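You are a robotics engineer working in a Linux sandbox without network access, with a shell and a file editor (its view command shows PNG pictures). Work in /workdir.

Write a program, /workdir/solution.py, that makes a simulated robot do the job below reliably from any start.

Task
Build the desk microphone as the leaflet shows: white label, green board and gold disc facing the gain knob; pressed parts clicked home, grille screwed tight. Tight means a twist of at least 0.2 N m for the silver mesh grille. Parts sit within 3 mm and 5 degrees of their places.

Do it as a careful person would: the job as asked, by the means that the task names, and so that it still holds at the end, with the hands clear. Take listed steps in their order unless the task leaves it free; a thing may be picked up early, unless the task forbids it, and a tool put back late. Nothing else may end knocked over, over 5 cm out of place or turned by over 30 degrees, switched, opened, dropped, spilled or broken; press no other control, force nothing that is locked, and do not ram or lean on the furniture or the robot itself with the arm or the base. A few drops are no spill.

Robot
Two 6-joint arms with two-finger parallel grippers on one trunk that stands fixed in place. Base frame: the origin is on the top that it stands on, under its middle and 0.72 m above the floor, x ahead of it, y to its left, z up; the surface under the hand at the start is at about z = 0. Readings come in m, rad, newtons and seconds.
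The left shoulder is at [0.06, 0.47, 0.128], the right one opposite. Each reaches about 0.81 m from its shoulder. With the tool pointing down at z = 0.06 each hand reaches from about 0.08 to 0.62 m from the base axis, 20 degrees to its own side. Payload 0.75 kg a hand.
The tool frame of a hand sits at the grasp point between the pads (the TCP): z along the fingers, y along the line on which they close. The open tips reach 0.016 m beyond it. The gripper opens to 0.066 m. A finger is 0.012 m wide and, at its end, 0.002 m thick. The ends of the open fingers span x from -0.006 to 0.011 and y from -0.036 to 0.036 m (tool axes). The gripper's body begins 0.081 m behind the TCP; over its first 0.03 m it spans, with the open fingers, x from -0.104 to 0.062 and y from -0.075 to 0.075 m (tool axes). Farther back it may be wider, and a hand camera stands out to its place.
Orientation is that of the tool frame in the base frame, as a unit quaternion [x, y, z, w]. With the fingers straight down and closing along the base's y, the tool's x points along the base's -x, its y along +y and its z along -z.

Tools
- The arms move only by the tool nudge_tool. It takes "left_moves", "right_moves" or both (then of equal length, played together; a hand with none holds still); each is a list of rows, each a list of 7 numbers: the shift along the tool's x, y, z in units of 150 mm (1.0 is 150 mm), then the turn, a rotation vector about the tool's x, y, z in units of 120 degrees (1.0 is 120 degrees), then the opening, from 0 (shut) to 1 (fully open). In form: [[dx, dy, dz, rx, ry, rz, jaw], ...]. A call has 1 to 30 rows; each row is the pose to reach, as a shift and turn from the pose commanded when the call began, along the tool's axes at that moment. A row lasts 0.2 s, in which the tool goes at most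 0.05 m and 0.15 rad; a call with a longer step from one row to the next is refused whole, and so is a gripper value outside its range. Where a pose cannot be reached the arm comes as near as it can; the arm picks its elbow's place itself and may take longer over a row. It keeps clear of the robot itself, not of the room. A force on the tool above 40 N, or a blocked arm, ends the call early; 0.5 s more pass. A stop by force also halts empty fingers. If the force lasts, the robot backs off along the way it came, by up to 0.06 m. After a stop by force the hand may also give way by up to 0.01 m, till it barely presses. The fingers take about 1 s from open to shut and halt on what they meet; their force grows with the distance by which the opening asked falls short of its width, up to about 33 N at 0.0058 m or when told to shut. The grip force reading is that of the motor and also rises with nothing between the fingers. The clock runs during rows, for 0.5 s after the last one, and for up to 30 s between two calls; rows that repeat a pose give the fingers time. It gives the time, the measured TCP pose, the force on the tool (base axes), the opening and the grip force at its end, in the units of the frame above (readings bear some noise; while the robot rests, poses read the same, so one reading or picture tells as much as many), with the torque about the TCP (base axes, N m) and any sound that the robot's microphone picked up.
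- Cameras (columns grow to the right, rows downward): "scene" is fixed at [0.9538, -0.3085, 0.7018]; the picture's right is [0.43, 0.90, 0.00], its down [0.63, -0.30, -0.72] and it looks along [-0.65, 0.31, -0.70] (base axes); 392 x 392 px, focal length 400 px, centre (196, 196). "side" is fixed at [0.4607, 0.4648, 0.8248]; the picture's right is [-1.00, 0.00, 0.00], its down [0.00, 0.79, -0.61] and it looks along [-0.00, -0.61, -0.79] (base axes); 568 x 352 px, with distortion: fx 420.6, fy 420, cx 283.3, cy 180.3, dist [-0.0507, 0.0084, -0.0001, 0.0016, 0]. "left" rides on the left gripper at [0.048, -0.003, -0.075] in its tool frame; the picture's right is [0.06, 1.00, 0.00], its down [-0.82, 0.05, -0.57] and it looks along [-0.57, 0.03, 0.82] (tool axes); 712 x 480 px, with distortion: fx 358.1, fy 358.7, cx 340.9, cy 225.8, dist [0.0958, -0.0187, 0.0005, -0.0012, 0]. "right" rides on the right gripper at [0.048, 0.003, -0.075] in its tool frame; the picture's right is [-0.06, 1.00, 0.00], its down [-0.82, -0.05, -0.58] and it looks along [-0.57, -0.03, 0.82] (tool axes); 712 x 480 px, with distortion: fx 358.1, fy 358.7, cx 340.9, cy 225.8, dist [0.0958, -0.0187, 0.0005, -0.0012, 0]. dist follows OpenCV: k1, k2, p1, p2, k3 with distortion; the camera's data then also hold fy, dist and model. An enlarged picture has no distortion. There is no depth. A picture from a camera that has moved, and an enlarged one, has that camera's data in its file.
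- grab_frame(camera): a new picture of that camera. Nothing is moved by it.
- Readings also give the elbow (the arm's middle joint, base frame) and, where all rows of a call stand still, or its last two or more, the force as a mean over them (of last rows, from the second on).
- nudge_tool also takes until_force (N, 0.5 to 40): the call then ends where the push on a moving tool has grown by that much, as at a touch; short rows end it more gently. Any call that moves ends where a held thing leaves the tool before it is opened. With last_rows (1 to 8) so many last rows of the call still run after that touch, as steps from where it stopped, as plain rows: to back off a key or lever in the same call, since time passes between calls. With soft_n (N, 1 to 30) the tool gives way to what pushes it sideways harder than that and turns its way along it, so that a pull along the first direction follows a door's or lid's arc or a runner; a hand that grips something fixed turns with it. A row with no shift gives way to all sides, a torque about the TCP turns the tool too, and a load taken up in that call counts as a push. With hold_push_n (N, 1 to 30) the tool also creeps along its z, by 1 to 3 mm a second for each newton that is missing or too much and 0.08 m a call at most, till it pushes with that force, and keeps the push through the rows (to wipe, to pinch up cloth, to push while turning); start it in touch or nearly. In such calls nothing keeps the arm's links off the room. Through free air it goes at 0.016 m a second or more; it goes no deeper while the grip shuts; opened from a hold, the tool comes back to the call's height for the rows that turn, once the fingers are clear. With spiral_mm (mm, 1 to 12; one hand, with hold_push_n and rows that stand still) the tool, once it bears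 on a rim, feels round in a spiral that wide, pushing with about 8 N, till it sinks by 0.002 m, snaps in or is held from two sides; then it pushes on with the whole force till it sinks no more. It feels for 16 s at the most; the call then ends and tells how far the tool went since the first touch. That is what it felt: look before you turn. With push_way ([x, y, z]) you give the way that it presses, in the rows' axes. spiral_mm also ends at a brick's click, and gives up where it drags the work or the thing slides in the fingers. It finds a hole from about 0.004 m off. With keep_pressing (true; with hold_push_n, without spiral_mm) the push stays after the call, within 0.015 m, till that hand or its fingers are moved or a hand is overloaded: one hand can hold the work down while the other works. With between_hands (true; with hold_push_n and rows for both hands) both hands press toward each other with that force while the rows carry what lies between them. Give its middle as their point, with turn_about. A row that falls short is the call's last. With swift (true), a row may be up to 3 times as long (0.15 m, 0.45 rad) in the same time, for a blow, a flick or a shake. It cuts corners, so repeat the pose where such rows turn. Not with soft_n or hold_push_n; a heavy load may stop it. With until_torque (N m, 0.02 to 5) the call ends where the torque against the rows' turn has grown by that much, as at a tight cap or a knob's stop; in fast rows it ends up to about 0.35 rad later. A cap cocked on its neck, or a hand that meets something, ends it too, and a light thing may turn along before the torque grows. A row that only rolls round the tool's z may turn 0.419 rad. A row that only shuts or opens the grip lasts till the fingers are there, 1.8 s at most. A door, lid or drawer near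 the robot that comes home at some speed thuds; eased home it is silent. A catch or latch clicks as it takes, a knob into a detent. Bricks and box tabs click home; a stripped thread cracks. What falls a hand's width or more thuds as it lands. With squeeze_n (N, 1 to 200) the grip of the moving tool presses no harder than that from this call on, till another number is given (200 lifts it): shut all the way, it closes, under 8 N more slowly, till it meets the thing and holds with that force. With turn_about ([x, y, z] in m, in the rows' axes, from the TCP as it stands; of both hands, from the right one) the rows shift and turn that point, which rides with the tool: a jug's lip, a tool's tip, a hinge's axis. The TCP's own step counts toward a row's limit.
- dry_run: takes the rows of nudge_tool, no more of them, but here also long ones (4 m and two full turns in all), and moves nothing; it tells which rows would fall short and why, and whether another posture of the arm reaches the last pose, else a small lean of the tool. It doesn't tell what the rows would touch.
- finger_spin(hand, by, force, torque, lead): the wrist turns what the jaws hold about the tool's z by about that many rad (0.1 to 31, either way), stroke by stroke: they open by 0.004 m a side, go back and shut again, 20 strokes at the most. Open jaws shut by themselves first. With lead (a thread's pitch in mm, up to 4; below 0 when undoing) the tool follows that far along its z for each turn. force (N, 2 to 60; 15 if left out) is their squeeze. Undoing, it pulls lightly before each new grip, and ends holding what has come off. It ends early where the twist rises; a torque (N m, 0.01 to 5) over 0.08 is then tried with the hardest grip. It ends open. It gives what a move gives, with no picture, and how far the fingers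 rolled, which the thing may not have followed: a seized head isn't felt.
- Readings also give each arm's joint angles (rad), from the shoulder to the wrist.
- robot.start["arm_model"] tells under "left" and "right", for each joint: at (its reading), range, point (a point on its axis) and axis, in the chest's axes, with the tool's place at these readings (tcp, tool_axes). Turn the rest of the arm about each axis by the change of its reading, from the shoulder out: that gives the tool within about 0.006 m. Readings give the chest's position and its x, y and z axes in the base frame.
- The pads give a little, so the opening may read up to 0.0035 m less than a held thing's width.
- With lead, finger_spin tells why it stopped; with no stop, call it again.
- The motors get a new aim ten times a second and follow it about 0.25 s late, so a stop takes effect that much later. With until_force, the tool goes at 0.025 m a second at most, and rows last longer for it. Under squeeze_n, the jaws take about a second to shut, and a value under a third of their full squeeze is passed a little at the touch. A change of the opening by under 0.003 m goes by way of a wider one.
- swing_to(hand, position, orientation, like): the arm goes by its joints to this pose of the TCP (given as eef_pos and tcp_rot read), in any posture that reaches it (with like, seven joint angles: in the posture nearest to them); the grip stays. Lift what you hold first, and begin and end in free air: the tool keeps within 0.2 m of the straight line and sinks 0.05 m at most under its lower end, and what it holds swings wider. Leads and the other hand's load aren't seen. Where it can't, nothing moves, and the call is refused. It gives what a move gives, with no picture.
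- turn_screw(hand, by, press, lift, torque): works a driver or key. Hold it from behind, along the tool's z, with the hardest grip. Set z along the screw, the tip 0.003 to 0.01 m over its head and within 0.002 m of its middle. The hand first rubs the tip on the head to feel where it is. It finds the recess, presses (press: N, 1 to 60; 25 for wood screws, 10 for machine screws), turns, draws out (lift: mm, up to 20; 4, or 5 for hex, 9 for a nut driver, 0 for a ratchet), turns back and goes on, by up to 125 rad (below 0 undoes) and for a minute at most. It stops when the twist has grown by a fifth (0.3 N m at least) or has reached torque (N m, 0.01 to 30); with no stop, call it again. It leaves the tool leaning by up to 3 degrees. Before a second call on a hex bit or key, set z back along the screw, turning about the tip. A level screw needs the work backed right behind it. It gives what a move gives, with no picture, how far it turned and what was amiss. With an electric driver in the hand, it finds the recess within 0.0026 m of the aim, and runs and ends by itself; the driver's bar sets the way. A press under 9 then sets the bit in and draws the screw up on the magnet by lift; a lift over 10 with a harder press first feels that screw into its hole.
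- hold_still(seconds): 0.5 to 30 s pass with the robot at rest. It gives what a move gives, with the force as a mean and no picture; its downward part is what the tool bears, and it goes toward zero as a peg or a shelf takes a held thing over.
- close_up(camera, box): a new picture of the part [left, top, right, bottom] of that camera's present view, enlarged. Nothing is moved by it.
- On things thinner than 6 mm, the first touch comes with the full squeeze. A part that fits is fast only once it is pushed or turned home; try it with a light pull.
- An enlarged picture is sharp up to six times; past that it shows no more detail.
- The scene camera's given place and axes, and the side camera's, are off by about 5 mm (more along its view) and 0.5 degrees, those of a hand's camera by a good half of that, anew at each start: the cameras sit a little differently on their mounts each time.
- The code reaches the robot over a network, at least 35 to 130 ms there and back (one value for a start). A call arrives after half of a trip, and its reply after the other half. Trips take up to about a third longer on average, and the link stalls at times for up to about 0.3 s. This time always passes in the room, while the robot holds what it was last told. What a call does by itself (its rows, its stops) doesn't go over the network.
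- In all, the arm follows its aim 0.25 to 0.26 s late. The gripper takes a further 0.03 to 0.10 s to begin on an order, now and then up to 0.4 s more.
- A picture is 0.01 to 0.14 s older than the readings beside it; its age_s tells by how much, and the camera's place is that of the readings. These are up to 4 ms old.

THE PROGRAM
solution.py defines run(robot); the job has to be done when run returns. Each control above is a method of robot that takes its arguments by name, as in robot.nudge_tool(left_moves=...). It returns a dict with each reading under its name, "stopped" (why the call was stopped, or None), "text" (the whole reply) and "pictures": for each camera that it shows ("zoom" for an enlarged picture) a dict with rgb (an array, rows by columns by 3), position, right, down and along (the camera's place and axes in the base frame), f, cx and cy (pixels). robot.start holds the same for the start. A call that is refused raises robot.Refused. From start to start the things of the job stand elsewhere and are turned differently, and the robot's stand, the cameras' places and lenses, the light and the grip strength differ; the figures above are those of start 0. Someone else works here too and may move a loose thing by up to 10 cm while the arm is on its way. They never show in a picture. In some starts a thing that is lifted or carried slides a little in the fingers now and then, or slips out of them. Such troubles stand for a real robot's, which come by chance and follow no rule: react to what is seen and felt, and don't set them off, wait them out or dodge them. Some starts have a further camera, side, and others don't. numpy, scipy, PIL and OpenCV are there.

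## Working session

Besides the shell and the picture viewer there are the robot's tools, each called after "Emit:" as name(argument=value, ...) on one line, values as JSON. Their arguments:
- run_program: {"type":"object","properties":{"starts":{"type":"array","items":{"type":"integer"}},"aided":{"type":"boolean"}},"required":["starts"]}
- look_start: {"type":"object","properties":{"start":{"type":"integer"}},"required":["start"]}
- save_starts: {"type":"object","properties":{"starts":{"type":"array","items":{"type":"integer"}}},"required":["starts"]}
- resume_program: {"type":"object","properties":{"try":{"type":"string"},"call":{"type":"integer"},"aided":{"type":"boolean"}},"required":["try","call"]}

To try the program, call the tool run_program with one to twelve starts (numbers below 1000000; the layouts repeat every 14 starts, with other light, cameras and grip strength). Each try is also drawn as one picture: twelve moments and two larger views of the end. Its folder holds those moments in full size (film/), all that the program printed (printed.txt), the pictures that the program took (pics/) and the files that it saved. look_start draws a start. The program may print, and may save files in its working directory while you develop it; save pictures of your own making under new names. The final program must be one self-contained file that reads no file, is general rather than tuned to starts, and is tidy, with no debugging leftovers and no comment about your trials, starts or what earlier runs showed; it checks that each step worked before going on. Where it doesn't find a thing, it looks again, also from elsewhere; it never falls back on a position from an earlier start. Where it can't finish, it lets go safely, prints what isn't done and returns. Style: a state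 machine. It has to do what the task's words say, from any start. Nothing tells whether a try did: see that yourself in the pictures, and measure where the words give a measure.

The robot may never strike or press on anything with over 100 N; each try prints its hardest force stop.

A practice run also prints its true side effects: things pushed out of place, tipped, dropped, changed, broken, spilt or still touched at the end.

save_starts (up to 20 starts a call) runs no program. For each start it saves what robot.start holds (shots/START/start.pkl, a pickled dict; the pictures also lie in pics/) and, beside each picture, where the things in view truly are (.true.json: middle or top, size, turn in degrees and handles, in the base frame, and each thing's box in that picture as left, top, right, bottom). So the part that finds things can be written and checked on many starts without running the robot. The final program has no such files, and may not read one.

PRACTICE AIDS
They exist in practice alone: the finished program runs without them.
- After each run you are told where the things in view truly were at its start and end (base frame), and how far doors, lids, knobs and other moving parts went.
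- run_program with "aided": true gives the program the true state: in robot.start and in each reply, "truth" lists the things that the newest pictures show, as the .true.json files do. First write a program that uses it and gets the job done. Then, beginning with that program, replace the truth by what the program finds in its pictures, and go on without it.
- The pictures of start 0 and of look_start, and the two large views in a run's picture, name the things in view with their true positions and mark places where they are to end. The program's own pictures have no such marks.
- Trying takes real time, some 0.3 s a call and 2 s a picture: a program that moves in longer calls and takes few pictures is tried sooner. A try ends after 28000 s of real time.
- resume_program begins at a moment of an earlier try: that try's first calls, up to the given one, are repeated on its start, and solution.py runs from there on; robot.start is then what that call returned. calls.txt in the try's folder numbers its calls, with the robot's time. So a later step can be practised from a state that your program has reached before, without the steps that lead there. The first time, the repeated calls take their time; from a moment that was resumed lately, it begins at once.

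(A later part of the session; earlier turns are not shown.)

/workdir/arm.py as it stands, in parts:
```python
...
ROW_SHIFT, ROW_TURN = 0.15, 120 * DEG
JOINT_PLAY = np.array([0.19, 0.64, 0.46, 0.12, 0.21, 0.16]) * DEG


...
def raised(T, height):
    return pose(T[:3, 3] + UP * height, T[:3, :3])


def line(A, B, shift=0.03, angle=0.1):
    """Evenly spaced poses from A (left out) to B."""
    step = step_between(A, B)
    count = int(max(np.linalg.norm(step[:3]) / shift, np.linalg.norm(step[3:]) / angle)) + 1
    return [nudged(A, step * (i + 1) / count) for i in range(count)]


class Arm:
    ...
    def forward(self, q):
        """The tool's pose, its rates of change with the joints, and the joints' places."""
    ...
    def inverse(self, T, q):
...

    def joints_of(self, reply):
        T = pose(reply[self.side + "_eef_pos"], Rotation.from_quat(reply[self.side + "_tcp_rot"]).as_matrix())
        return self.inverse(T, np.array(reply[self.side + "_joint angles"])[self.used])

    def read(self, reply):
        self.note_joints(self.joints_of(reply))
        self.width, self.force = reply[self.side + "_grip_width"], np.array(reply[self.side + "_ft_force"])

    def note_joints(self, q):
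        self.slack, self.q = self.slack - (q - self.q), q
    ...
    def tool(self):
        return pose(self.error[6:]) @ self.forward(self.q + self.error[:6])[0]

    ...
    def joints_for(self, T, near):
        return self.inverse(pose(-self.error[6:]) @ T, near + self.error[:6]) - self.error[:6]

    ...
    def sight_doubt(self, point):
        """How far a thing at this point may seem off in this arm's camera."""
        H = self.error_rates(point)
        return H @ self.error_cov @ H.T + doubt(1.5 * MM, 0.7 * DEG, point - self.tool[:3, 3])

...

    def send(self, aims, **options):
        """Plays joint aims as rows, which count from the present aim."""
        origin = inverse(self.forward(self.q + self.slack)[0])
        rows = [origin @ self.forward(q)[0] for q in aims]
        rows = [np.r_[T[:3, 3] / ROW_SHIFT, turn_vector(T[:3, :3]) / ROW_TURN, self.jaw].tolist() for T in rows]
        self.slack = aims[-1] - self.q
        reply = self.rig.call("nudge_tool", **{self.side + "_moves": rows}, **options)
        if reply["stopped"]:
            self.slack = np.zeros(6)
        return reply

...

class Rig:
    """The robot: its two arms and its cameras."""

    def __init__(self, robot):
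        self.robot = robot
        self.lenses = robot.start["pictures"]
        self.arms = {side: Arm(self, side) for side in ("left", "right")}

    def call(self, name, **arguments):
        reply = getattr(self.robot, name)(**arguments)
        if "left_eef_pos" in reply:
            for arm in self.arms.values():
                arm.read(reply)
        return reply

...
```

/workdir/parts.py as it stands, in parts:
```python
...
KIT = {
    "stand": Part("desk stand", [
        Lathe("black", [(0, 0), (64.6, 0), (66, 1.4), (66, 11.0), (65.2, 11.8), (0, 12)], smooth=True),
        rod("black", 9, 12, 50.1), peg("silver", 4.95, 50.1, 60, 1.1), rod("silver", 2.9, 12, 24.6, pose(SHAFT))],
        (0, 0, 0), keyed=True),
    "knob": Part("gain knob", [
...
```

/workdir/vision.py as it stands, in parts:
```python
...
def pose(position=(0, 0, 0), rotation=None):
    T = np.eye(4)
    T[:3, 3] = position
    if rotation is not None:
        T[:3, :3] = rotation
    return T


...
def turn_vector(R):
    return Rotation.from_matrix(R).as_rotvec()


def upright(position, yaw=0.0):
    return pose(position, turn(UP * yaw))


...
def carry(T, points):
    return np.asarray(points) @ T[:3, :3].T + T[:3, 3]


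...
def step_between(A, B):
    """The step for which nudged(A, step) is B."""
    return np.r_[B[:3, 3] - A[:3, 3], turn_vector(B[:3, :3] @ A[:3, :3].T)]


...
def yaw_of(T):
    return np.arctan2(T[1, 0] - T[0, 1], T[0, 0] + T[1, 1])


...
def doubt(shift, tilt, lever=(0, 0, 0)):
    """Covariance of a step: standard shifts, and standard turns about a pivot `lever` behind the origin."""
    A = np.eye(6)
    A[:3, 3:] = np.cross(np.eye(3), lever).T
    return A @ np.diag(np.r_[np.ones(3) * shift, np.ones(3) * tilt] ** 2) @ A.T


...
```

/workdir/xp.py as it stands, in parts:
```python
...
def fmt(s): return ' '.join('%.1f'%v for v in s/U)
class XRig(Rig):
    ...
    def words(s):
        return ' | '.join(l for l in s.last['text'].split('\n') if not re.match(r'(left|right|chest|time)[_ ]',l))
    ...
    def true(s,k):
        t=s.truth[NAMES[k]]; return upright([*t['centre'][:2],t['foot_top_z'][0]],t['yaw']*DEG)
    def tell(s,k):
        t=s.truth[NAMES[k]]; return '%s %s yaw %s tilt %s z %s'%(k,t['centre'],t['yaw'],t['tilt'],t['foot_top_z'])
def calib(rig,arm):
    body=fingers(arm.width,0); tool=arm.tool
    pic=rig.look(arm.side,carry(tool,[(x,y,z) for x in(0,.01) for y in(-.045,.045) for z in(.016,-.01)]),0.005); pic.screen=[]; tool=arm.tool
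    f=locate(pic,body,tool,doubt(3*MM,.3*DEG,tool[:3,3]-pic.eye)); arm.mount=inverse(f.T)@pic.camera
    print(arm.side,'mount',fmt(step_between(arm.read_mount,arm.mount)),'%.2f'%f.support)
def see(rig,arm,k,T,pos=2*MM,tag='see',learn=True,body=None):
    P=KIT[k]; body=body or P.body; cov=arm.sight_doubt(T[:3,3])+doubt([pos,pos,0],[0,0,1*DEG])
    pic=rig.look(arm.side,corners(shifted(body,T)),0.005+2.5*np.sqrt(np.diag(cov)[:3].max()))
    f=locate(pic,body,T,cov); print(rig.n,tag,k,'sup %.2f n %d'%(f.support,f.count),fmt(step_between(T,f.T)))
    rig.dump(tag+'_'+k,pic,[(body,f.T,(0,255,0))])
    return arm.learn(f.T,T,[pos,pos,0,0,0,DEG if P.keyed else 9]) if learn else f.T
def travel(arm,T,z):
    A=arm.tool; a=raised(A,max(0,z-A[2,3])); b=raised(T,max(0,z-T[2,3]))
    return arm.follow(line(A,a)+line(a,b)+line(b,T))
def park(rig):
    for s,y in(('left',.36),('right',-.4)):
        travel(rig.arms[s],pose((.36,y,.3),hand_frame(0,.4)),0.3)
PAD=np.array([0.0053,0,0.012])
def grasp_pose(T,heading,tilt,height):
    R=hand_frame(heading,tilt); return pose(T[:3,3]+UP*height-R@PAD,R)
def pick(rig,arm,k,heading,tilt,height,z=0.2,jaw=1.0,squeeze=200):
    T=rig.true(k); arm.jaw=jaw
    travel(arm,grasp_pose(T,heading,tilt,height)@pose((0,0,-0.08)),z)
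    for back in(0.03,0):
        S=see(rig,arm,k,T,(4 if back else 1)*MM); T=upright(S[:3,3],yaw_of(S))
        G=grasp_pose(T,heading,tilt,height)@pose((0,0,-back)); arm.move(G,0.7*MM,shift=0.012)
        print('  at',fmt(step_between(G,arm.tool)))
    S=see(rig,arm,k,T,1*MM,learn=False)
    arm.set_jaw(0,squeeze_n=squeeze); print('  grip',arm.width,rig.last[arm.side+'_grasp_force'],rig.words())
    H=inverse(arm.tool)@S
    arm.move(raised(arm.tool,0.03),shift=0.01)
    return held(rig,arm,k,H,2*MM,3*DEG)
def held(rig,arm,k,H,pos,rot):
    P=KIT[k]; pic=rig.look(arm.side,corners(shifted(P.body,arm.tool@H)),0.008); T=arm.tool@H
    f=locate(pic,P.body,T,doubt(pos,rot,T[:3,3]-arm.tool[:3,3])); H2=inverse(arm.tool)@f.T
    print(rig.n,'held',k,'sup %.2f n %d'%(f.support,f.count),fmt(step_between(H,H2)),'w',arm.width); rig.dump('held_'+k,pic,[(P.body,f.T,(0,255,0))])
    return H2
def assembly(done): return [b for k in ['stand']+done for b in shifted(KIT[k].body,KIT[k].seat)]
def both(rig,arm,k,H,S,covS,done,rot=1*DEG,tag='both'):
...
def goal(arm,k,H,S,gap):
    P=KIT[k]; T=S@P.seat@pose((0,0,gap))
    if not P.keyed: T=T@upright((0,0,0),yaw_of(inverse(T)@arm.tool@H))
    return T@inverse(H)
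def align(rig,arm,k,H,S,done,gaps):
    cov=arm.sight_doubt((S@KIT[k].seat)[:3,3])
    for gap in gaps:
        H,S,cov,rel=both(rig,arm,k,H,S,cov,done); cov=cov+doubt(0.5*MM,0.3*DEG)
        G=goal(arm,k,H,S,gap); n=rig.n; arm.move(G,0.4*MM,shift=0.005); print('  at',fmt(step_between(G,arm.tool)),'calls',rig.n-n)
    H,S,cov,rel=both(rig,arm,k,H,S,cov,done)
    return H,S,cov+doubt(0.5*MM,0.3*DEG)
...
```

Emit:
run_program(starts=[13,0], aided=true)

```text
start 13: the program ran to its end; ended at 651 s after 43 calls; force stops 1, the hardest at 42 N; side effects: none; picture: runs/013_start13/film.png
truly, at the start (base frame, m): microphone desk stand middle [0.274, -0.014, 0.037], turned 48.0 degrees; blue body tube middle [0.174, -0.241, 0.032], turned 48.0 degrees; gold trim ring middle [0.427, 0.035, 0.012], turned 48.0 degrees; red foam windscreen middle [0.492, 0.105, 0.036], turned 48.0 degrees; orange gain knob middle [0.245, -0.164, 0.014], turned 48.0 degrees; black shock mount middle [0.165, -0.104, 0.023], turned 48.0 degrees; microphone chassis middle [0.101, -0.174, 0.056], turned 48.0 degrees; gold microphone capsule middle [0.354, 0.103, 0.027], turned 48.0 degrees; silver mesh grille middle [0.418, 0.173, 0.036], turned 48.0 degrees; leaflet middle [0.154, 0.234, 0.133], turned 47.0 degrees; microphone kit board middle [0.303, -0.041, 0.004], turned 48.0 degrees; folded purple t-shirt middle [0.502, 0.461, 0.031], turned 46.0 degrees; folded purple t-shirt middle [0.503, 0.453, 0.01], turned 44.0 degrees
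truly, at the end (base frame, m): microphone desk stand middle [0.274, -0.014, 0.037], turned 48.0 degrees; blue body tube middle [0.175, -0.242, 0.032], turned 48.0 degrees; gold trim ring middle [0.428, 0.035, 0.012], turned 48.0 degrees; red foam windscreen middle [0.492, 0.105, 0.036], turned 48.0 degrees; orange gain knob middle [0.246, -0.164, 0.014], turned 48.0 degrees; black shock mount middle [0.165, -0.104, 0.023], turned 48.0 degrees; microphone chassis middle [0.101, -0.174, 0.056], turned 48.0 degrees; gold microphone capsule middle [0.354, 0.103, 0.027], turned 48.0 degrees; silver mesh grille middle [0.418, 0.173, 0.036], turned 48.0 degrees; microphone kit board middle [0.304, -0.041, 0.004], turned 48.0 degrees; leaflet middle [0.154, 0.234, 0.133], turned 47.0 degrees; folded purple t-shirt middle [0.502, 0.461, 0.031], turned 46.0 degrees; folded purple t-shirt middle [0.503, 0.453, 0.01], turned 44.0 degrees; teal t-shirt middle [0.341, 0.633, 0.028], its own corners (two of the hem, then the upper outer ends) [[0.296, 0.744, 0.002], [0.303, 0.589, 0.001], [0.302, 0.618, 0.017], [0.371, 0.717, 0.001]], the middle of its top edge [0.374, 0.568, 0.006], 21% lying open
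F [  0.   0. -10.] first [-0.7 -0.6 16.6] mean [-1.1 -0.2 16. ] [-0.04  0.06  0.03] moved 0.0 0.1 0.1 0.3 0.1 -0.3 slack [ 0.05  1.41  1.07 -1.06  0.55  0.21] tau [ 0.09  7.49  4.6  -0.63  0.55 -0.  ] K [ 99. 304. 246.  34.  57.  -0.] None
F [  0.   0. -20.] first [ 1.6  0.5 26.8] mean [ 2.3 -0.8 28.7] [ 0.04  0.04 -0.04] moved -0.4 -0.3 -0.0 0.3 0.4 -0.4 slack [ 0.11  2.81  2.22 -1.73  0.8   0.21] tau [ 0.43 14.04  9.94 -1.39  1.78 -0.06] K [231. 286. 257.  46. 128. -16.] None
F [  0.   0. -28.] first [ 3.6  0.5 38.1] mean [ 3.2 -1.  39.5] [0.06 0.04 0.01] moved -0.9 -1.2 -0.2 0.3 0.7 -0.3 slack [ 0.26  3.93  3.14 -2.37  0.75  0.44] tau [ 0.46 19.27 13.64 -1.91  2.36 -0.02] K [101. 281. 249.  46. 181.  -2.] None
F [ -0.   6. -25.] first [-1.9 -0.   1.5] mean [-0.4  0.2  0.8] [-0.03 -0.02 -0.01] moved -1.1 -0.7 0.1 0.4 0.9 -0.3 slack [-0.01 -0.02 -0.    0.23  0.38 -0.3 ] tau [-0.07  0.32  0.08 -0.01 -0.04  0.  ] K [  277.  -777. -1154.    -2.    -5.    -1.] None
F [  0.  -6. -25.] first [ 3.4  1.3 38.1] mean [ 0.   2.4 37.3] [0.1  0.2  0.02] moved -1.0 -1.0 0.1 -0.2 -0.6 -0.2 slack [-1.4   3.8   2.33 -1.    1.2  -0.77] tau [-1.2  17.77 11.64 -1.89  1.46 -0.09] K [ 49. 268. 286. 108.  70.   7.] None
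F [  6.  -0. -25.] first [-7.4 -1.3 36.1] mean [-4.9 -0.4 34.7] [-0.07  0.16  0.06] moved -0.1 -0.6 -0.3 0.2 -0.4 -0.6 slack [-0.14  3.5   1.62 -1.07  1.2  -0.21] tau [ 0.13 15.98  9.07 -1.24  0.84 -0.02] K [-53. 262. 321.  66.  40.   6.] None
F [ -6.   0. -25.] first [17.   0.5 30. ] mean [11.3 -0.6 36. ] [ 0.24 -0.08 -0.06] moved -1.9 -2.8 -0.1 -0.1 0.1 -0.1 slack [ 0.07  4.07  3.09 -1.73  1.89  0.13] tau [ 0.32 18.57 15.66 -2.16  3.66 -0.04] K [252. 262. 290.  72. 111. -17.] None
F [  0.   0. -10.] first [-9.9 -0.6 21.5] mean [-4.8 -0.2 18.1] [-0.05  0.04  0.  ] moved -1.1 -1.9 0.1 -0.0 -0.1 -0.2 slack [ 0.02  1.73  0.62 -0.63  0.69  0.07] tau [ 0.12  8.1   3.94 -0.55  0.12 -0.01] K [288. 268. 364.  50.  10. -11.] None

start 0: the program ran to its end; ended at 650 s after 43 calls; force stops 3, the hardest at 44 N; side effects: none; picture: runs/013_start0/film.png
truly, at the start (base frame, m): microphone desk stand middle [0.36, -0.074, 0.037], turned 136.0 degrees; blue body tube middle [0.584, -0.18, 0.032], turned 136.0 degrees; gold trim ring middle [0.315, 0.081, 0.012], turned 136.0 degrees; red foam windscreen middle [0.247, 0.148, 0.036], turned 136.0 degrees; orange gain knob middle [0.509, -0.107, 0.014], turned 136.0 degrees; black shock mount middle [0.446, -0.186, 0.023], turned 136.0 degrees; microphone chassis middle [0.514, -0.252, 0.056], turned 136.0 degrees; gold microphone capsule middle [0.246, 0.01, 0.027], turned 136.0 degrees; silver mesh grille middle [0.178, 0.076, 0.036], turned 136.0 degrees; leaflet middle [0.2, -0.284, 0.133], turned 129.0 degrees; microphone kit board middle [0.388, -0.045, 0.004], turned 136.0 degrees
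truly, at the end (base frame, m): microphone desk stand middle [0.358, -0.075, 0.037], turned 136.0 degrees; blue body tube middle [0.582, -0.181, 0.032], turned 136.0 degrees; gold trim ring middle [0.314, 0.08, 0.012], turned 136.0 degrees; red foam windscreen middle [0.246, 0.147, 0.036], turned 136.0 degrees; orange gain knob middle [0.507, -0.108, 0.014], turned 136.0 degrees; black shock mount middle [0.445, -0.187, 0.023], turned 136.0 degrees; microphone chassis middle [0.513, -0.253, 0.056], turned 136.0 degrees; gold microphone capsule middle [0.244, 0.009, 0.027], turned 136.0 degrees; silver mesh grille middle [0.176, 0.075, 0.036], turned 136.0 degrees; microphone kit board middle [0.386, -0.046, 0.004], turned 136.0 degrees; leaflet middle [0.2, -0.284, 0.133], turned 129.0 degrees
F [  0.   0. -10.] first [ 0.3 -0.5 16.3] mean [-3.2 -0.  15.5] [ 0.07 -0.01 -0.04] moved 0.1 -0.1 0.0 -0.2 0.1 -0.1 slack [-0.01  1.66  1.66 -0.34  0.24 -0.32] tau [ 0.07  9.26  4.8  -0.74  0.59 -0.04] K [-293.  320.  165.  125.  142.    6.] None
F [  0.   0. -20.] first [ 6.5 -0.8 31.3] mean [ 2.3 -0.4 29.7] [-0.01 -0.04  0.02] moved -0.2 -0.6 0.0 -0.1 0.4 -0.3 slack [ 0.04  3.51  2.88 -1.12  0.81 -0.42] tau [ 0.24 18.53 11.45 -1.51  2.49  0.04] K [329. 303. 228.  77. 176.  -5.] None
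F [  0.   0. -28.] first [ 4.6 -1.2  0. ] mean [0.4 0.2 0. ] [ 0.01  0.05 -0.01] moved -1.0 -0.5 0.2 -0.1 0.3 -0.3 slack [ 0.21 -0.07  0.07  0.06  0.01  0.03] tau [-0.11  0.03  0.09 -0.08  0.03 -0.03] K [-30. -25.  76. -76. 117. -62.] None
F [  0.   6. -25.] first [ 4.6 -2.4 32.9] mean [ 4.3 -2.8 36.3] [ 0.11 -0.22 -0.07] moved -2.3 -1.7 0.1 0.2 0.7 -0.0 slack [ 1.55  4.82  2.77 -1.44  1.7   0.47] tau [ 1.76 22.96 14.66 -1.67  3.65  0.04] K [ 65. 273. 303.  66. 123.   5.] None
F [ -0.  -6. -25.] first [ 4.5 -0.8  2.7] mean [ 0.5 -0.  -0.1] [-0.01  0.01  0.  ] moved -2.7 -1.9 0.2 0.1 0.5 -0.0 slack [ 0.1  -0.03  0.14 -0.01 -0.18 -0.02] tau [ 0.03 -0.02  0.08 -0.    0.07 -0.  ] K [ 16.  40.  34.  28. -21.  15.] None
F [  6.  -0. -25.] first [-11.7   0.1  34.6] mean [-6.8  0.3 35.3] [-0.04  0.08 -0.03] moved -0.9 -1.1 0.1 -0.1 0.4 -0.1 slack [ 0.07  4.37  2.61 -1.39  0.33 -0.1 ] tau [-0.12 20.83 10.79 -1.68  1.16 -0.06] K [-103.  273.  236.   69.  200.   35.] None
F [ -6.   0. -25.] first [10.6  0.8 32.9] mean [ 8.   0.1 38.1] [ 0.26 -0.21 -0.1 ] moved -2.3 -2.8 0.3 -0.3 1.0 0.3 slack [ 0.23  4.82  3.92 -2.21  1.15  0.41] tau [-0.01 24.51 16.32 -2.39  4.24 -0.  ] K [ -2. 291. 239.  62. 211.  -0.] None
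F [  0.   0. -10.] first [ 5.5 -0.8  3.6] mean [ 0.5 -0.  -0.1] [ 0.    0.01 -0.05] moved -2.7 -2.9 0.3 -0.3 0.9 0.3 slack [ 0.08  0.05 -0.06 -0.06  0.08  0.15] tau [ 0.05 -0.02  0.1  -0.04  0.09 -0.05] K [ 39. -22. -94.  35.  70. -18.] None
```

```bash
cd /workdir
python3 - <<'EOF'
s=open('arm.py').read()
s=s.replace('''JOINT_PLAY = np.array([0.19, 0.64, 0.46, 0.12, 0.21, 0.16]) * DEG
''','''JOINT_STIFFNESS = np.array([80, 280, 260, 60, 115, 25])
WAIST, SHOULDER, ELBOW = 0, 1, 2
''')
a=s.index('    def joints_of(self, reply):'); b=s.index('    def read(self, reply):')
s=s[:a]+'''    def joints_of(self, reply):
        """The joint readings, made finer by the tool's reading."""
        T = pose(reply[self.side + "_eef_pos"], Rotation.from_quat(reply[self.side + "_tcp_rot"]).as_matrix())
        q = np.array(reply[self.side + "_joint angles"])[self.used]
        now, J, _ = self.forward(q)
        weighted = J.T / np.repeat([0.04 * MM, 0.1 * DEG], 3) ** 2
        return q + np.linalg.solve(weighted @ J + np.eye(6) / (0.05 * DEG) ** 2, weighted @ step_between(now, T))

'''+s[b:]
a=s.index('    def send(self, aims, **options):'); b=s.index('class Rig:')
s=s[:a]+'''    def tool_at(self, q):
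        return pose(self.error[6:]) @ self.forward(q + self.error[:6])[0]

    def play(self, q, way):
        """By how much each joint's aim must lead before its friction lets it move that way."""
        reach = np.hypot(*(self.forward(q)[0][:2, 3] - self.shoulder[:2]))
        forth = np.array([0.18, 0.9 * reach, 0.42, 0.1, 0.18, 0.14])
        back = np.where(np.arange(6) == SHOULDER, 1.6 * reach, forth)
        return np.where(way > 0, forth, back) * np.sign(way) * DEG

    def send(self, aims, **options):
        """Plays joint aims as rows, which count from the present aim."""
        origin = inverse(self.forward(self.q + self.slack)[0])
        rows = [origin @ self.forward(q)[0] for q in aims]
        rows = [np.r_[T[:3, 3] / ROW_SHIFT, turn_vector(T[:3, :3]) / ROW_TURN, self.jaw].tolist() for T in rows]
        self.slack = aims[-1] - self.q
        reply = self.rig.call("nudge_tool", **{self.side + "_moves": rows}, **options)
        if reply["stopped"]:
            self.slack = np.zeros(6)
        return reply

    def ramp(self, aim, rows, **options):
        start = self.q + self.slack
        return self.send([start + (aim - start) * (i + 1) / rows for i in range(rows)], **options)

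    def track(self, path, **options):
        """Moves through the joint poses. Each joint's aim leads by its play, and is centred at the end."""
        while path:
            part, path = path[:26], path[26:]
            rest, way, aims = self.q, np.zeros(6), []
            for q in part:
                due = abs(q - rest) > 0.04 * DEG
                way, rest = np.where(due, q - rest, way), np.where(due, q, rest)
                aims.append(q + self.play(q, way))
            reply = self.send(aims + ([] if path else [aims[-1]] * 2 + [q]), **options)
            if reply["stopped"]:
                break
            if not path:
                self.slack = np.where(abs(way) > 0, 0.3 * self.slack, self.slack)
        return reply

    def follow(self, poses, **options):
        path = [self.q]
        for T in poses:
            path.append(self.joints_for(T, path[-1]))
        return self.track(path[1:], **options)

    def move(self, T, shift=0.03, **options):
        return self.follow(line(self.tool, T, shift), **options)

    def step(self, change, rows=2, **options):
        """Moves some joints a little, and eases the aims of the others."""
        lead = 0.85 * self.play(self.q, change)
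        kept = np.sign(change) * np.clip(self.slack * np.sign(change), abs(lead), 2.5 * abs(lead))
        start = self.q + np.where(change == 0, 0.4 * self.slack, kept)
        return self.send([start + change * (i + 1) / rows for i in range(rows)], **options)

    def lowered(self, q, point, height):
        """The joints with the shoulder alone turned until this point of the tool is at the given height."""
        q = q.copy()
        for _ in range(3):
            at = carry(self.tool_at(q), point)
            q[SHOULDER] += (at[2] - height) / np.hypot(*(at - self.shoulder)[:2])
        return q

    def miss_below(self, goal, point):
        """How the tool would miss its goal, at this point of it, if the shoulder alone lowered it there."""
        target = carry(goal, point)
        q = self.lowered(self.q, point, target[2])
        T, J, _ = self.forward(q + self.error[:6])
        J[:3] += np.cross(J[3:].T, T[:3, :3] @ point).T
        return step_between(self.tool_at(q) @ pose(point), goal @ pose(point)), J

    def trim(self, goal, point, within, rounds=6):
        """Brings the tool onto the shoulder's arc through the goal, by the wrist as far as that serves."""
        weights = 1 / np.array([0.1 * MM, 0.1 * MM, 0.1 * MM, 1 * DEG, 1 * DEG, 0.7 * DEG])
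        for _ in range(rounds):
            miss, J = self.miss_below(goal, point)
            if np.linalg.norm(miss[:2]) < within and np.linalg.norm(miss[3:]) < 1.2 * DEG:
                return True
            free = abs(np.linalg.solve(J, miss)) > np.array([0.25, 0, 0.7, 0, 0, 0.4]) * DEG
            change = np.zeros(6)
            change[free] = np.linalg.lstsq(J[:, free] * weights[:, None], miss * weights, rcond=None)[0]
            rise = J[2] @ change - J[2, SHOULDER] * change[SHOULDER]
            change[SHOULDER] *= rise < -2 * MM
            self.step(np.where(abs(change) > 0.02 * DEG, change, 0))
        return False

    def lower(self, point, height, pace=2 * MM):
        """Lowers that point of the tool to the height by the shoulder alone."""
        change = self.lowered(self.q, point, height) - self.q
        return self.step(change, int(np.clip(abs(carry(self.tool, point)[2] - height) / pace + 1, 1, 25)))

    def yielding(self, q, force, point, torque=(0, 0, 0)):
        """By how much the aims must lead for this point of the tool to push with that force."""
        T, J, _ = self.forward(q + self.error[:6])
        return J.T @ np.r_[force, np.cross(T[:3, :3] @ point, force) + torque] / JOINT_STIFFNESS

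    def stay(self, rows, **options):
        return self.send([self.q + self.slack] * rows, **options)

    def set_jaw(self, jaw, **options):
        self.jaw = jaw
        return self.stay(3, **options)


'''+s[b:]
open('arm.py','w').write(s)

s=open('xp.py').read()
a=s.index('def pick('); b=s.index('def held(')
s=s[:a]+'''def descend(rig,arm,point,height,tol=0.7*MM):
    for i in range(4):
        left=carry(arm.tool,point)[2]-height
        if left<tol: break
        arm.lower(point,height+(2*MM if left>5*MM else 0)); print('    lower: left %.1f'%((carry(arm.tool,point)[2]-height)/MM),arm.force,rig.words())
def hover(arm,G,point,lift):
    return arm.tool_at(arm.lowered(arm.joints_for(G,arm.q),point,carry(G,point)[2]+lift))
def trim(rig,arm,G,point,within):
    n=rig.n; m0=arm.miss_below(G,point)[0]; ok=arm.trim(G,point,within); print('    trim',fmt(m0),'->',fmt(arm.miss_below(G,point)[0]),'calls',rig.n-n,ok,'height %.1f'%((carry(arm.tool,point)-carry(G,point))[2]/MM))
def pick(rig,arm,k,heading,tilt,height,z=0.2,jaw=1.0,squeeze=200):
    P=KIT[k]; arm.jaw=jaw
    while True:
        T=rig.true(k); lift=P.height-height+0.015
        travel(arm,raised(grasp_pose(T,heading,tilt,height),lift+0.03)@pose((0,0,-0.02)),z)
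        rig.call('grab_frame',camera='scene'); rig.call('grab_frame',camera=arm.side)
        if np.linalg.norm(rig.true(k)-T)>0.003: print('MOVED'); continue
        S=see(rig,arm,k,T,4*MM); T=upright(S[:3,3],yaw_of(S))
        arm.move(hover(arm,grasp_pose(T,heading,tilt,height),PAD,lift),shift=0.012)
        rig.call('grab_frame',camera='scene')
        if np.linalg.norm(rig.true(k)[:3,3]-T[:3,3])>0.012: print('MOVED'); continue
        break
    S=see(rig,arm,k,T,1*MM,learn=False); T=upright(S[:3,3],yaw_of(S)); G=grasp_pose(T,heading,tilt,height)
    trim(rig,arm,G,PAD,0.5*MM); descend(rig,arm,PAD,carry(G,PAD)[2]); print('  at',fmt(step_between(G,arm.tool)))
    S=see(rig,arm,k,T,1*MM,learn=False)
    arm.set_jaw(0,squeeze_n=squeeze); print('  grip',arm.width,rig.last[arm.side+'_grasp_force'],rig.words())
    H=inverse(arm.tool)@S
    arm.move(raised(arm.tool,0.03),shift=0.01)
    return held(rig,arm,k,H,2*MM,3*DEG)
'''+s[b:]
a=s.index('def align(')
s=s[:a]+'''def align(rig,arm,k,H,S,done,entry,lift=0.008):
    cov=arm.sight_doubt((S@KIT[k].seat)[:3,3])
    H,S,cov,rel=both(rig,arm,k,H,S,cov,done); cov=cov+doubt(0.5*MM,0.3*DEG)
    arm.move(hover(arm,goal(arm,k,H,S,entry),H[:3,3],lift),shift=0.006)
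    for i in range(2):
        H,S,cov,rel=both(rig,arm,k,H,S,cov,done); cov=cov+doubt(0.5*MM,0.3*DEG)
        trim(rig,arm,goal(arm,k,H,S,entry),H[:3,3],0.3*MM)
    return H,S,cov
def press(rig,arm,point,n,rows=5,q=None):
    T=arm.tool; q=arm.q if q is None else q; r=arm.ramp(q+arm.yielding(q,-UP*n,point),rows)
    print(rig.n,'press',n,'moved',fmt(step_between(T@pose(point),arm.tool@pose(point))),'F',arm.force,'w',arm.width,rig.words())
'''
open('xp.py','w').write(s)
EOF
cat > solution.py <<'EOF'
import sys; sys.path.insert(0,'/workdir')
from xp import *
def run(robot):
    rig=XRig(robot); park(rig); arm=rig.arms['right']
    S=rig.true('stand'); yaw=yaw_of(S); rad=np.arctan2(*(S[:3,3]-arm.shoulder)[1::-1])
    travel(arm,grasp_pose(S,rad,25*DEG,0.03)@pose((0.02,0,-0.11)),0.3); calib(rig,arm)
    see(rig,arm,'stand',S,3*MM)
    done=[]
    for k,hd,tilt,height,entry,z in (('knob',rad+0.3,20,7,10.6,0.16),('mount',rad+0.5,25,20,10,0.16)):
        H=pick(rig,arm,k,hd,tilt*DEG,height*MM); entry*=MM
        S=rig.true('stand'); travel(arm,goal(arm,k,H,S,entry+0.025),z)
        H,S,cov=align(rig,arm,k,H,S,done,entry); p=H[:3,3]; seat=(S@KIT[k].seat)[2,3]
        descend(rig,arm,p,seat+entry+1*MM); H,S,cov,rel=both(rig,arm,k,H,S,cov+doubt(1*MM,0.5*DEG),done,2*DEG,'entry')
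        for i in range(3):
            arm.lower(p,carry(arm.tool,p)[2]-2*MM); print('  F',arm.force,rig.words()); H,S,cov,rel=both(rig,arm,k,H,S,cov+doubt(1*MM,0.5*DEG),done,2*DEG,'down')
        for n in(5,8,11,14,18,22,27):
            press(rig,arm,p,n); H,S,cov,rel=both(rig,arm,k,H,S,cov+doubt(1*MM,0.5*DEG),done,2*DEG,'pushed'); print('   ',rig.tell(k),rig.tell('stand'))
        press(rig,arm,p,0)
        arm.set_jaw(1.0); print(rig.words()); arm.move(raised(arm.tool,0.04)@pose((0,0,-0.03)),shift=0.01); done.append(k)
        see(rig,arm,'stand',S,body=assembly(done),learn=False); print('   ',rig.tell(k),rig.tell('stand'))
EOF
```

```text
(no output)
```

Emit:
run_program(starts=[13], aided=true)

```text
start 13: the program ran to its end; ended at 152 s after 123 calls; force stops 0; side effects: none; picture: runs/014_start13/film.png
truly, at the start (base frame, m): microphone desk stand middle [0.274, -0.014, 0.037], turned 48.0 degrees; blue body tube middle [0.174, -0.241, 0.032], turned 48.0 degrees; gold trim ring middle [0.427, 0.035, 0.012], turned 48.0 degrees; red foam windscreen middle [0.492, 0.105, 0.036], turned 48.0 degrees; orange gain knob middle [0.245, -0.164, 0.014], turned 48.0 degrees; black shock mount middle [0.165, -0.104, 0.023], turned 48.0 degrees; microphone chassis middle [0.101, -0.174, 0.056], turned 48.0 degrees; gold microphone capsule middle [0.354, 0.103, 0.027], turned 48.0 degrees; silver mesh grille middle [0.418, 0.173, 0.036], turned 48.0 degrees; leaflet middle [0.154, 0.234, 0.133], turned 47.0 degrees; microphone kit board middle [0.303, -0.041, 0.004], turned 48.0 degrees; folded purple t-shirt middle [0.502, 0.461, 0.031], turned 46.0 degrees; folded purple t-shirt middle [0.503, 0.453, 0.01], turned 44.0 degrees
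truly, at the end (base frame, m): microphone desk stand middle [0.273, -0.015, 0.037], turned 47.0 degrees; blue body tube middle [0.174, -0.242, 0.032], turned 48.0 degrees; gold trim ring middle [0.427, 0.035, 0.012], turned 48.0 degrees; red foam windscreen middle [0.491, 0.105, 0.036], turned 48.0 degrees; orange gain knob middle [0.303, -0.042, 0.032], turned 50.0 degrees; black shock mount middle [0.273, -0.015, 0.073], turned 47.0 degrees; microphone chassis middle [0.101, -0.175, 0.056], turned 47.0 degrees; gold microphone capsule middle [0.353, 0.102, 0.027], turned 48.0 degrees; silver mesh grille middle [0.417, 0.172, 0.036], turned 48.0 degrees; microphone kit board middle [0.303, -0.042, 0.004], turned 48.0 degrees; leaflet middle [0.154, 0.234, 0.133], turned 47.0 degrees; folded purple t-shirt middle [0.502, 0.461, 0.031], turned 46.0 degrees; folded purple t-shirt middle [0.503, 0.453, 0.01], turned 44.0 degrees; teal t-shirt middle [0.341, 0.633, 0.028], its own corners (two of the hem, then the upper outer ends) [[0.296, 0.744, 0.002], [0.303, 0.589, 0.001], [0.302, 0.618, 0.017], [0.371, 0.717, 0.001]], the middle of its top edge [0.374, 0.568, 0.006], 21% lying open
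lt 1 z [0.062, 0.095] stand [0.274, -0.014, 0.037] yaw 48.0 tilt 0 z [0.007, 0.067]
108 press 8 moved 1.1 0.8 -0.3 0.0 -0.3 0.2 F [4.2 5.9 4.8] w 0.0551 
109 pushed mount sup 0.64/962 0.67/153 dH -0.0 -0.0 0.0 0.0 -0.0 -0.0 dS -0.0 0.1 0.1 0.0 0.0 0.1 REL -0.7 -0.7 5.6 -1.3 0.0 -0.5 sd 0.2 0.3 0.1 0.2 0.1 0.4
    mount [0.273, -0.015, 0.078] yaw 47.0 tilt 1 z [0.061, 0.094] stand [0.274, -0.015, 0.037] yaw 47.0 tilt 0 z [0.007, 0.067]
110 press 11 moved 0.6 0.3 -2.2 -0.2 -0.2 0.1 F [1.  2.9 4. ] w 0.0551 
111 pushed mount sup 0.64/962 0.66/162 dH -0.0 -0.0 -0.0 0.0 -0.0 0.0 dS -0.0 -0.6 -0.2 0.1 0.0 0.3 REL -0.6 -0.6 3.4 -1.8 0.2 -0.6 sd 0.2 0.3 0.1 0.2 0.2 0.3
    mount [0.273, -0.015, 0.075] yaw 47.0 tilt 2 z [0.058, 0.092] stand [0.274, -0.015, 0.037] yaw 47.0 tilt 0 z [0.007, 0.067]
112 press 14 moved 0.7 0.8 -2.2 -0.1 0.2 -0.1 F [ 4.4  7.8 14.1] w 0.0551 heard: snap
113 pushed mount sup 0.64/970 0.70/167 dH -0.1 -0.0 0.0 -0.0 -0.2 0.0 dS -0.3 -0.4 0.3 0.3 0.0 0.4 REL 0.0 0.1 1.0 -1.8 0.5 -1.1 sd 0.2 0.3 0.1 0.2 0.2 0.3
    mount [0.273, -0.015, 0.073] yaw 47.0 tilt 1 z [0.056, 0.09] stand [0.274, -0.015, 0.037] yaw 47.0 tilt 0 z [0.007, 0.067]
114 press 18 moved 1.1 0.2 -0.3 0.1 0.0 -0.1 F [ 3.3  5.9 16.2] w 0.0551 
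115 pushed mount sup 0.63/970 0.70/166 dH -0.1 0.1 -0.0 -0.1 -0.1 0.0 dS -0.1 -0.3 -0.1 0.1 -0.0 0.2 REL 0.2 0.2 1.0 -1.7 0.6 -1.4 sd 0.2 0.3 0.1 0.2 0.2 0.3
    mount [0.273, -0.015, 0.073] yaw 47.0 tilt 1 z [0.056, 0.09] stand [0.274, -0.015, 0.037] yaw 47.0 tilt 0 z [0.007, 0.067]
116 press 22 moved 1.0 0.2 -0.2 0.0 0.0 -0.0 F [ 0.9 -1.1 18. ] w 0.0551 
117 pushed mount sup 0.64/971 0.71/164 dH -0.0 0.0 -0.0 -0.0 -0.1 0.0 dS -0.1 -0.2 0.0 0.1 -0.0 0.1 REL 0.4 0.2 1.1 -1.7 0.7 -1.5 sd 0.2 0.3 0.1 0.2 0.2 0.3
    mount [0.273, -0.015, 0.073] yaw 47.0 tilt 1 z [0.056, 0.09] stand [0.273, -0.015, 0.037] yaw 47.0 tilt 0 z [0.007, 0.067]
118 press 27 moved 0.9 0.2 -0.3 0.1 0.1 -0.1 F [ 1.6  2.3 24.6] w 0.0551 
119 pushed mount sup 0.64/978 0.70/166 dH -0.1 0.1 -0.0 -0.1 -0.2 0.0 dS 0.3 -0.4 -0.2 0.1 -0.0 0.1 REL 0.5 0.3 1.0 -1.6 0.8 -1.7 sd 0.2 0.3 0.1 0.2 0.2 0.3
    mount [0.273, -0.015, 0.073] yaw 47.0 tilt 1 z [0.057, 0.09] stand [0.273, -0.015, 0.037] yaw 47.0 tilt 0 z [0.007, 0.067]
120 press 0 moved 0.5 0.4 0.1 0.0 0.0 -0.0 F [-0.7 -2.2 -3.5] w 0.0551 

123 see stand sup 0.59 n 688 -0.3 -0.5 1.4 -1.2 0.0 -0.5
    mount [0.273, -0.015, 0.073] yaw 47.0 tilt 0 z [0.057, 0.089] stand [0.273, -0.015, 0.037] yaw 47.0 tilt 0 z [0.007, 0.067]
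```

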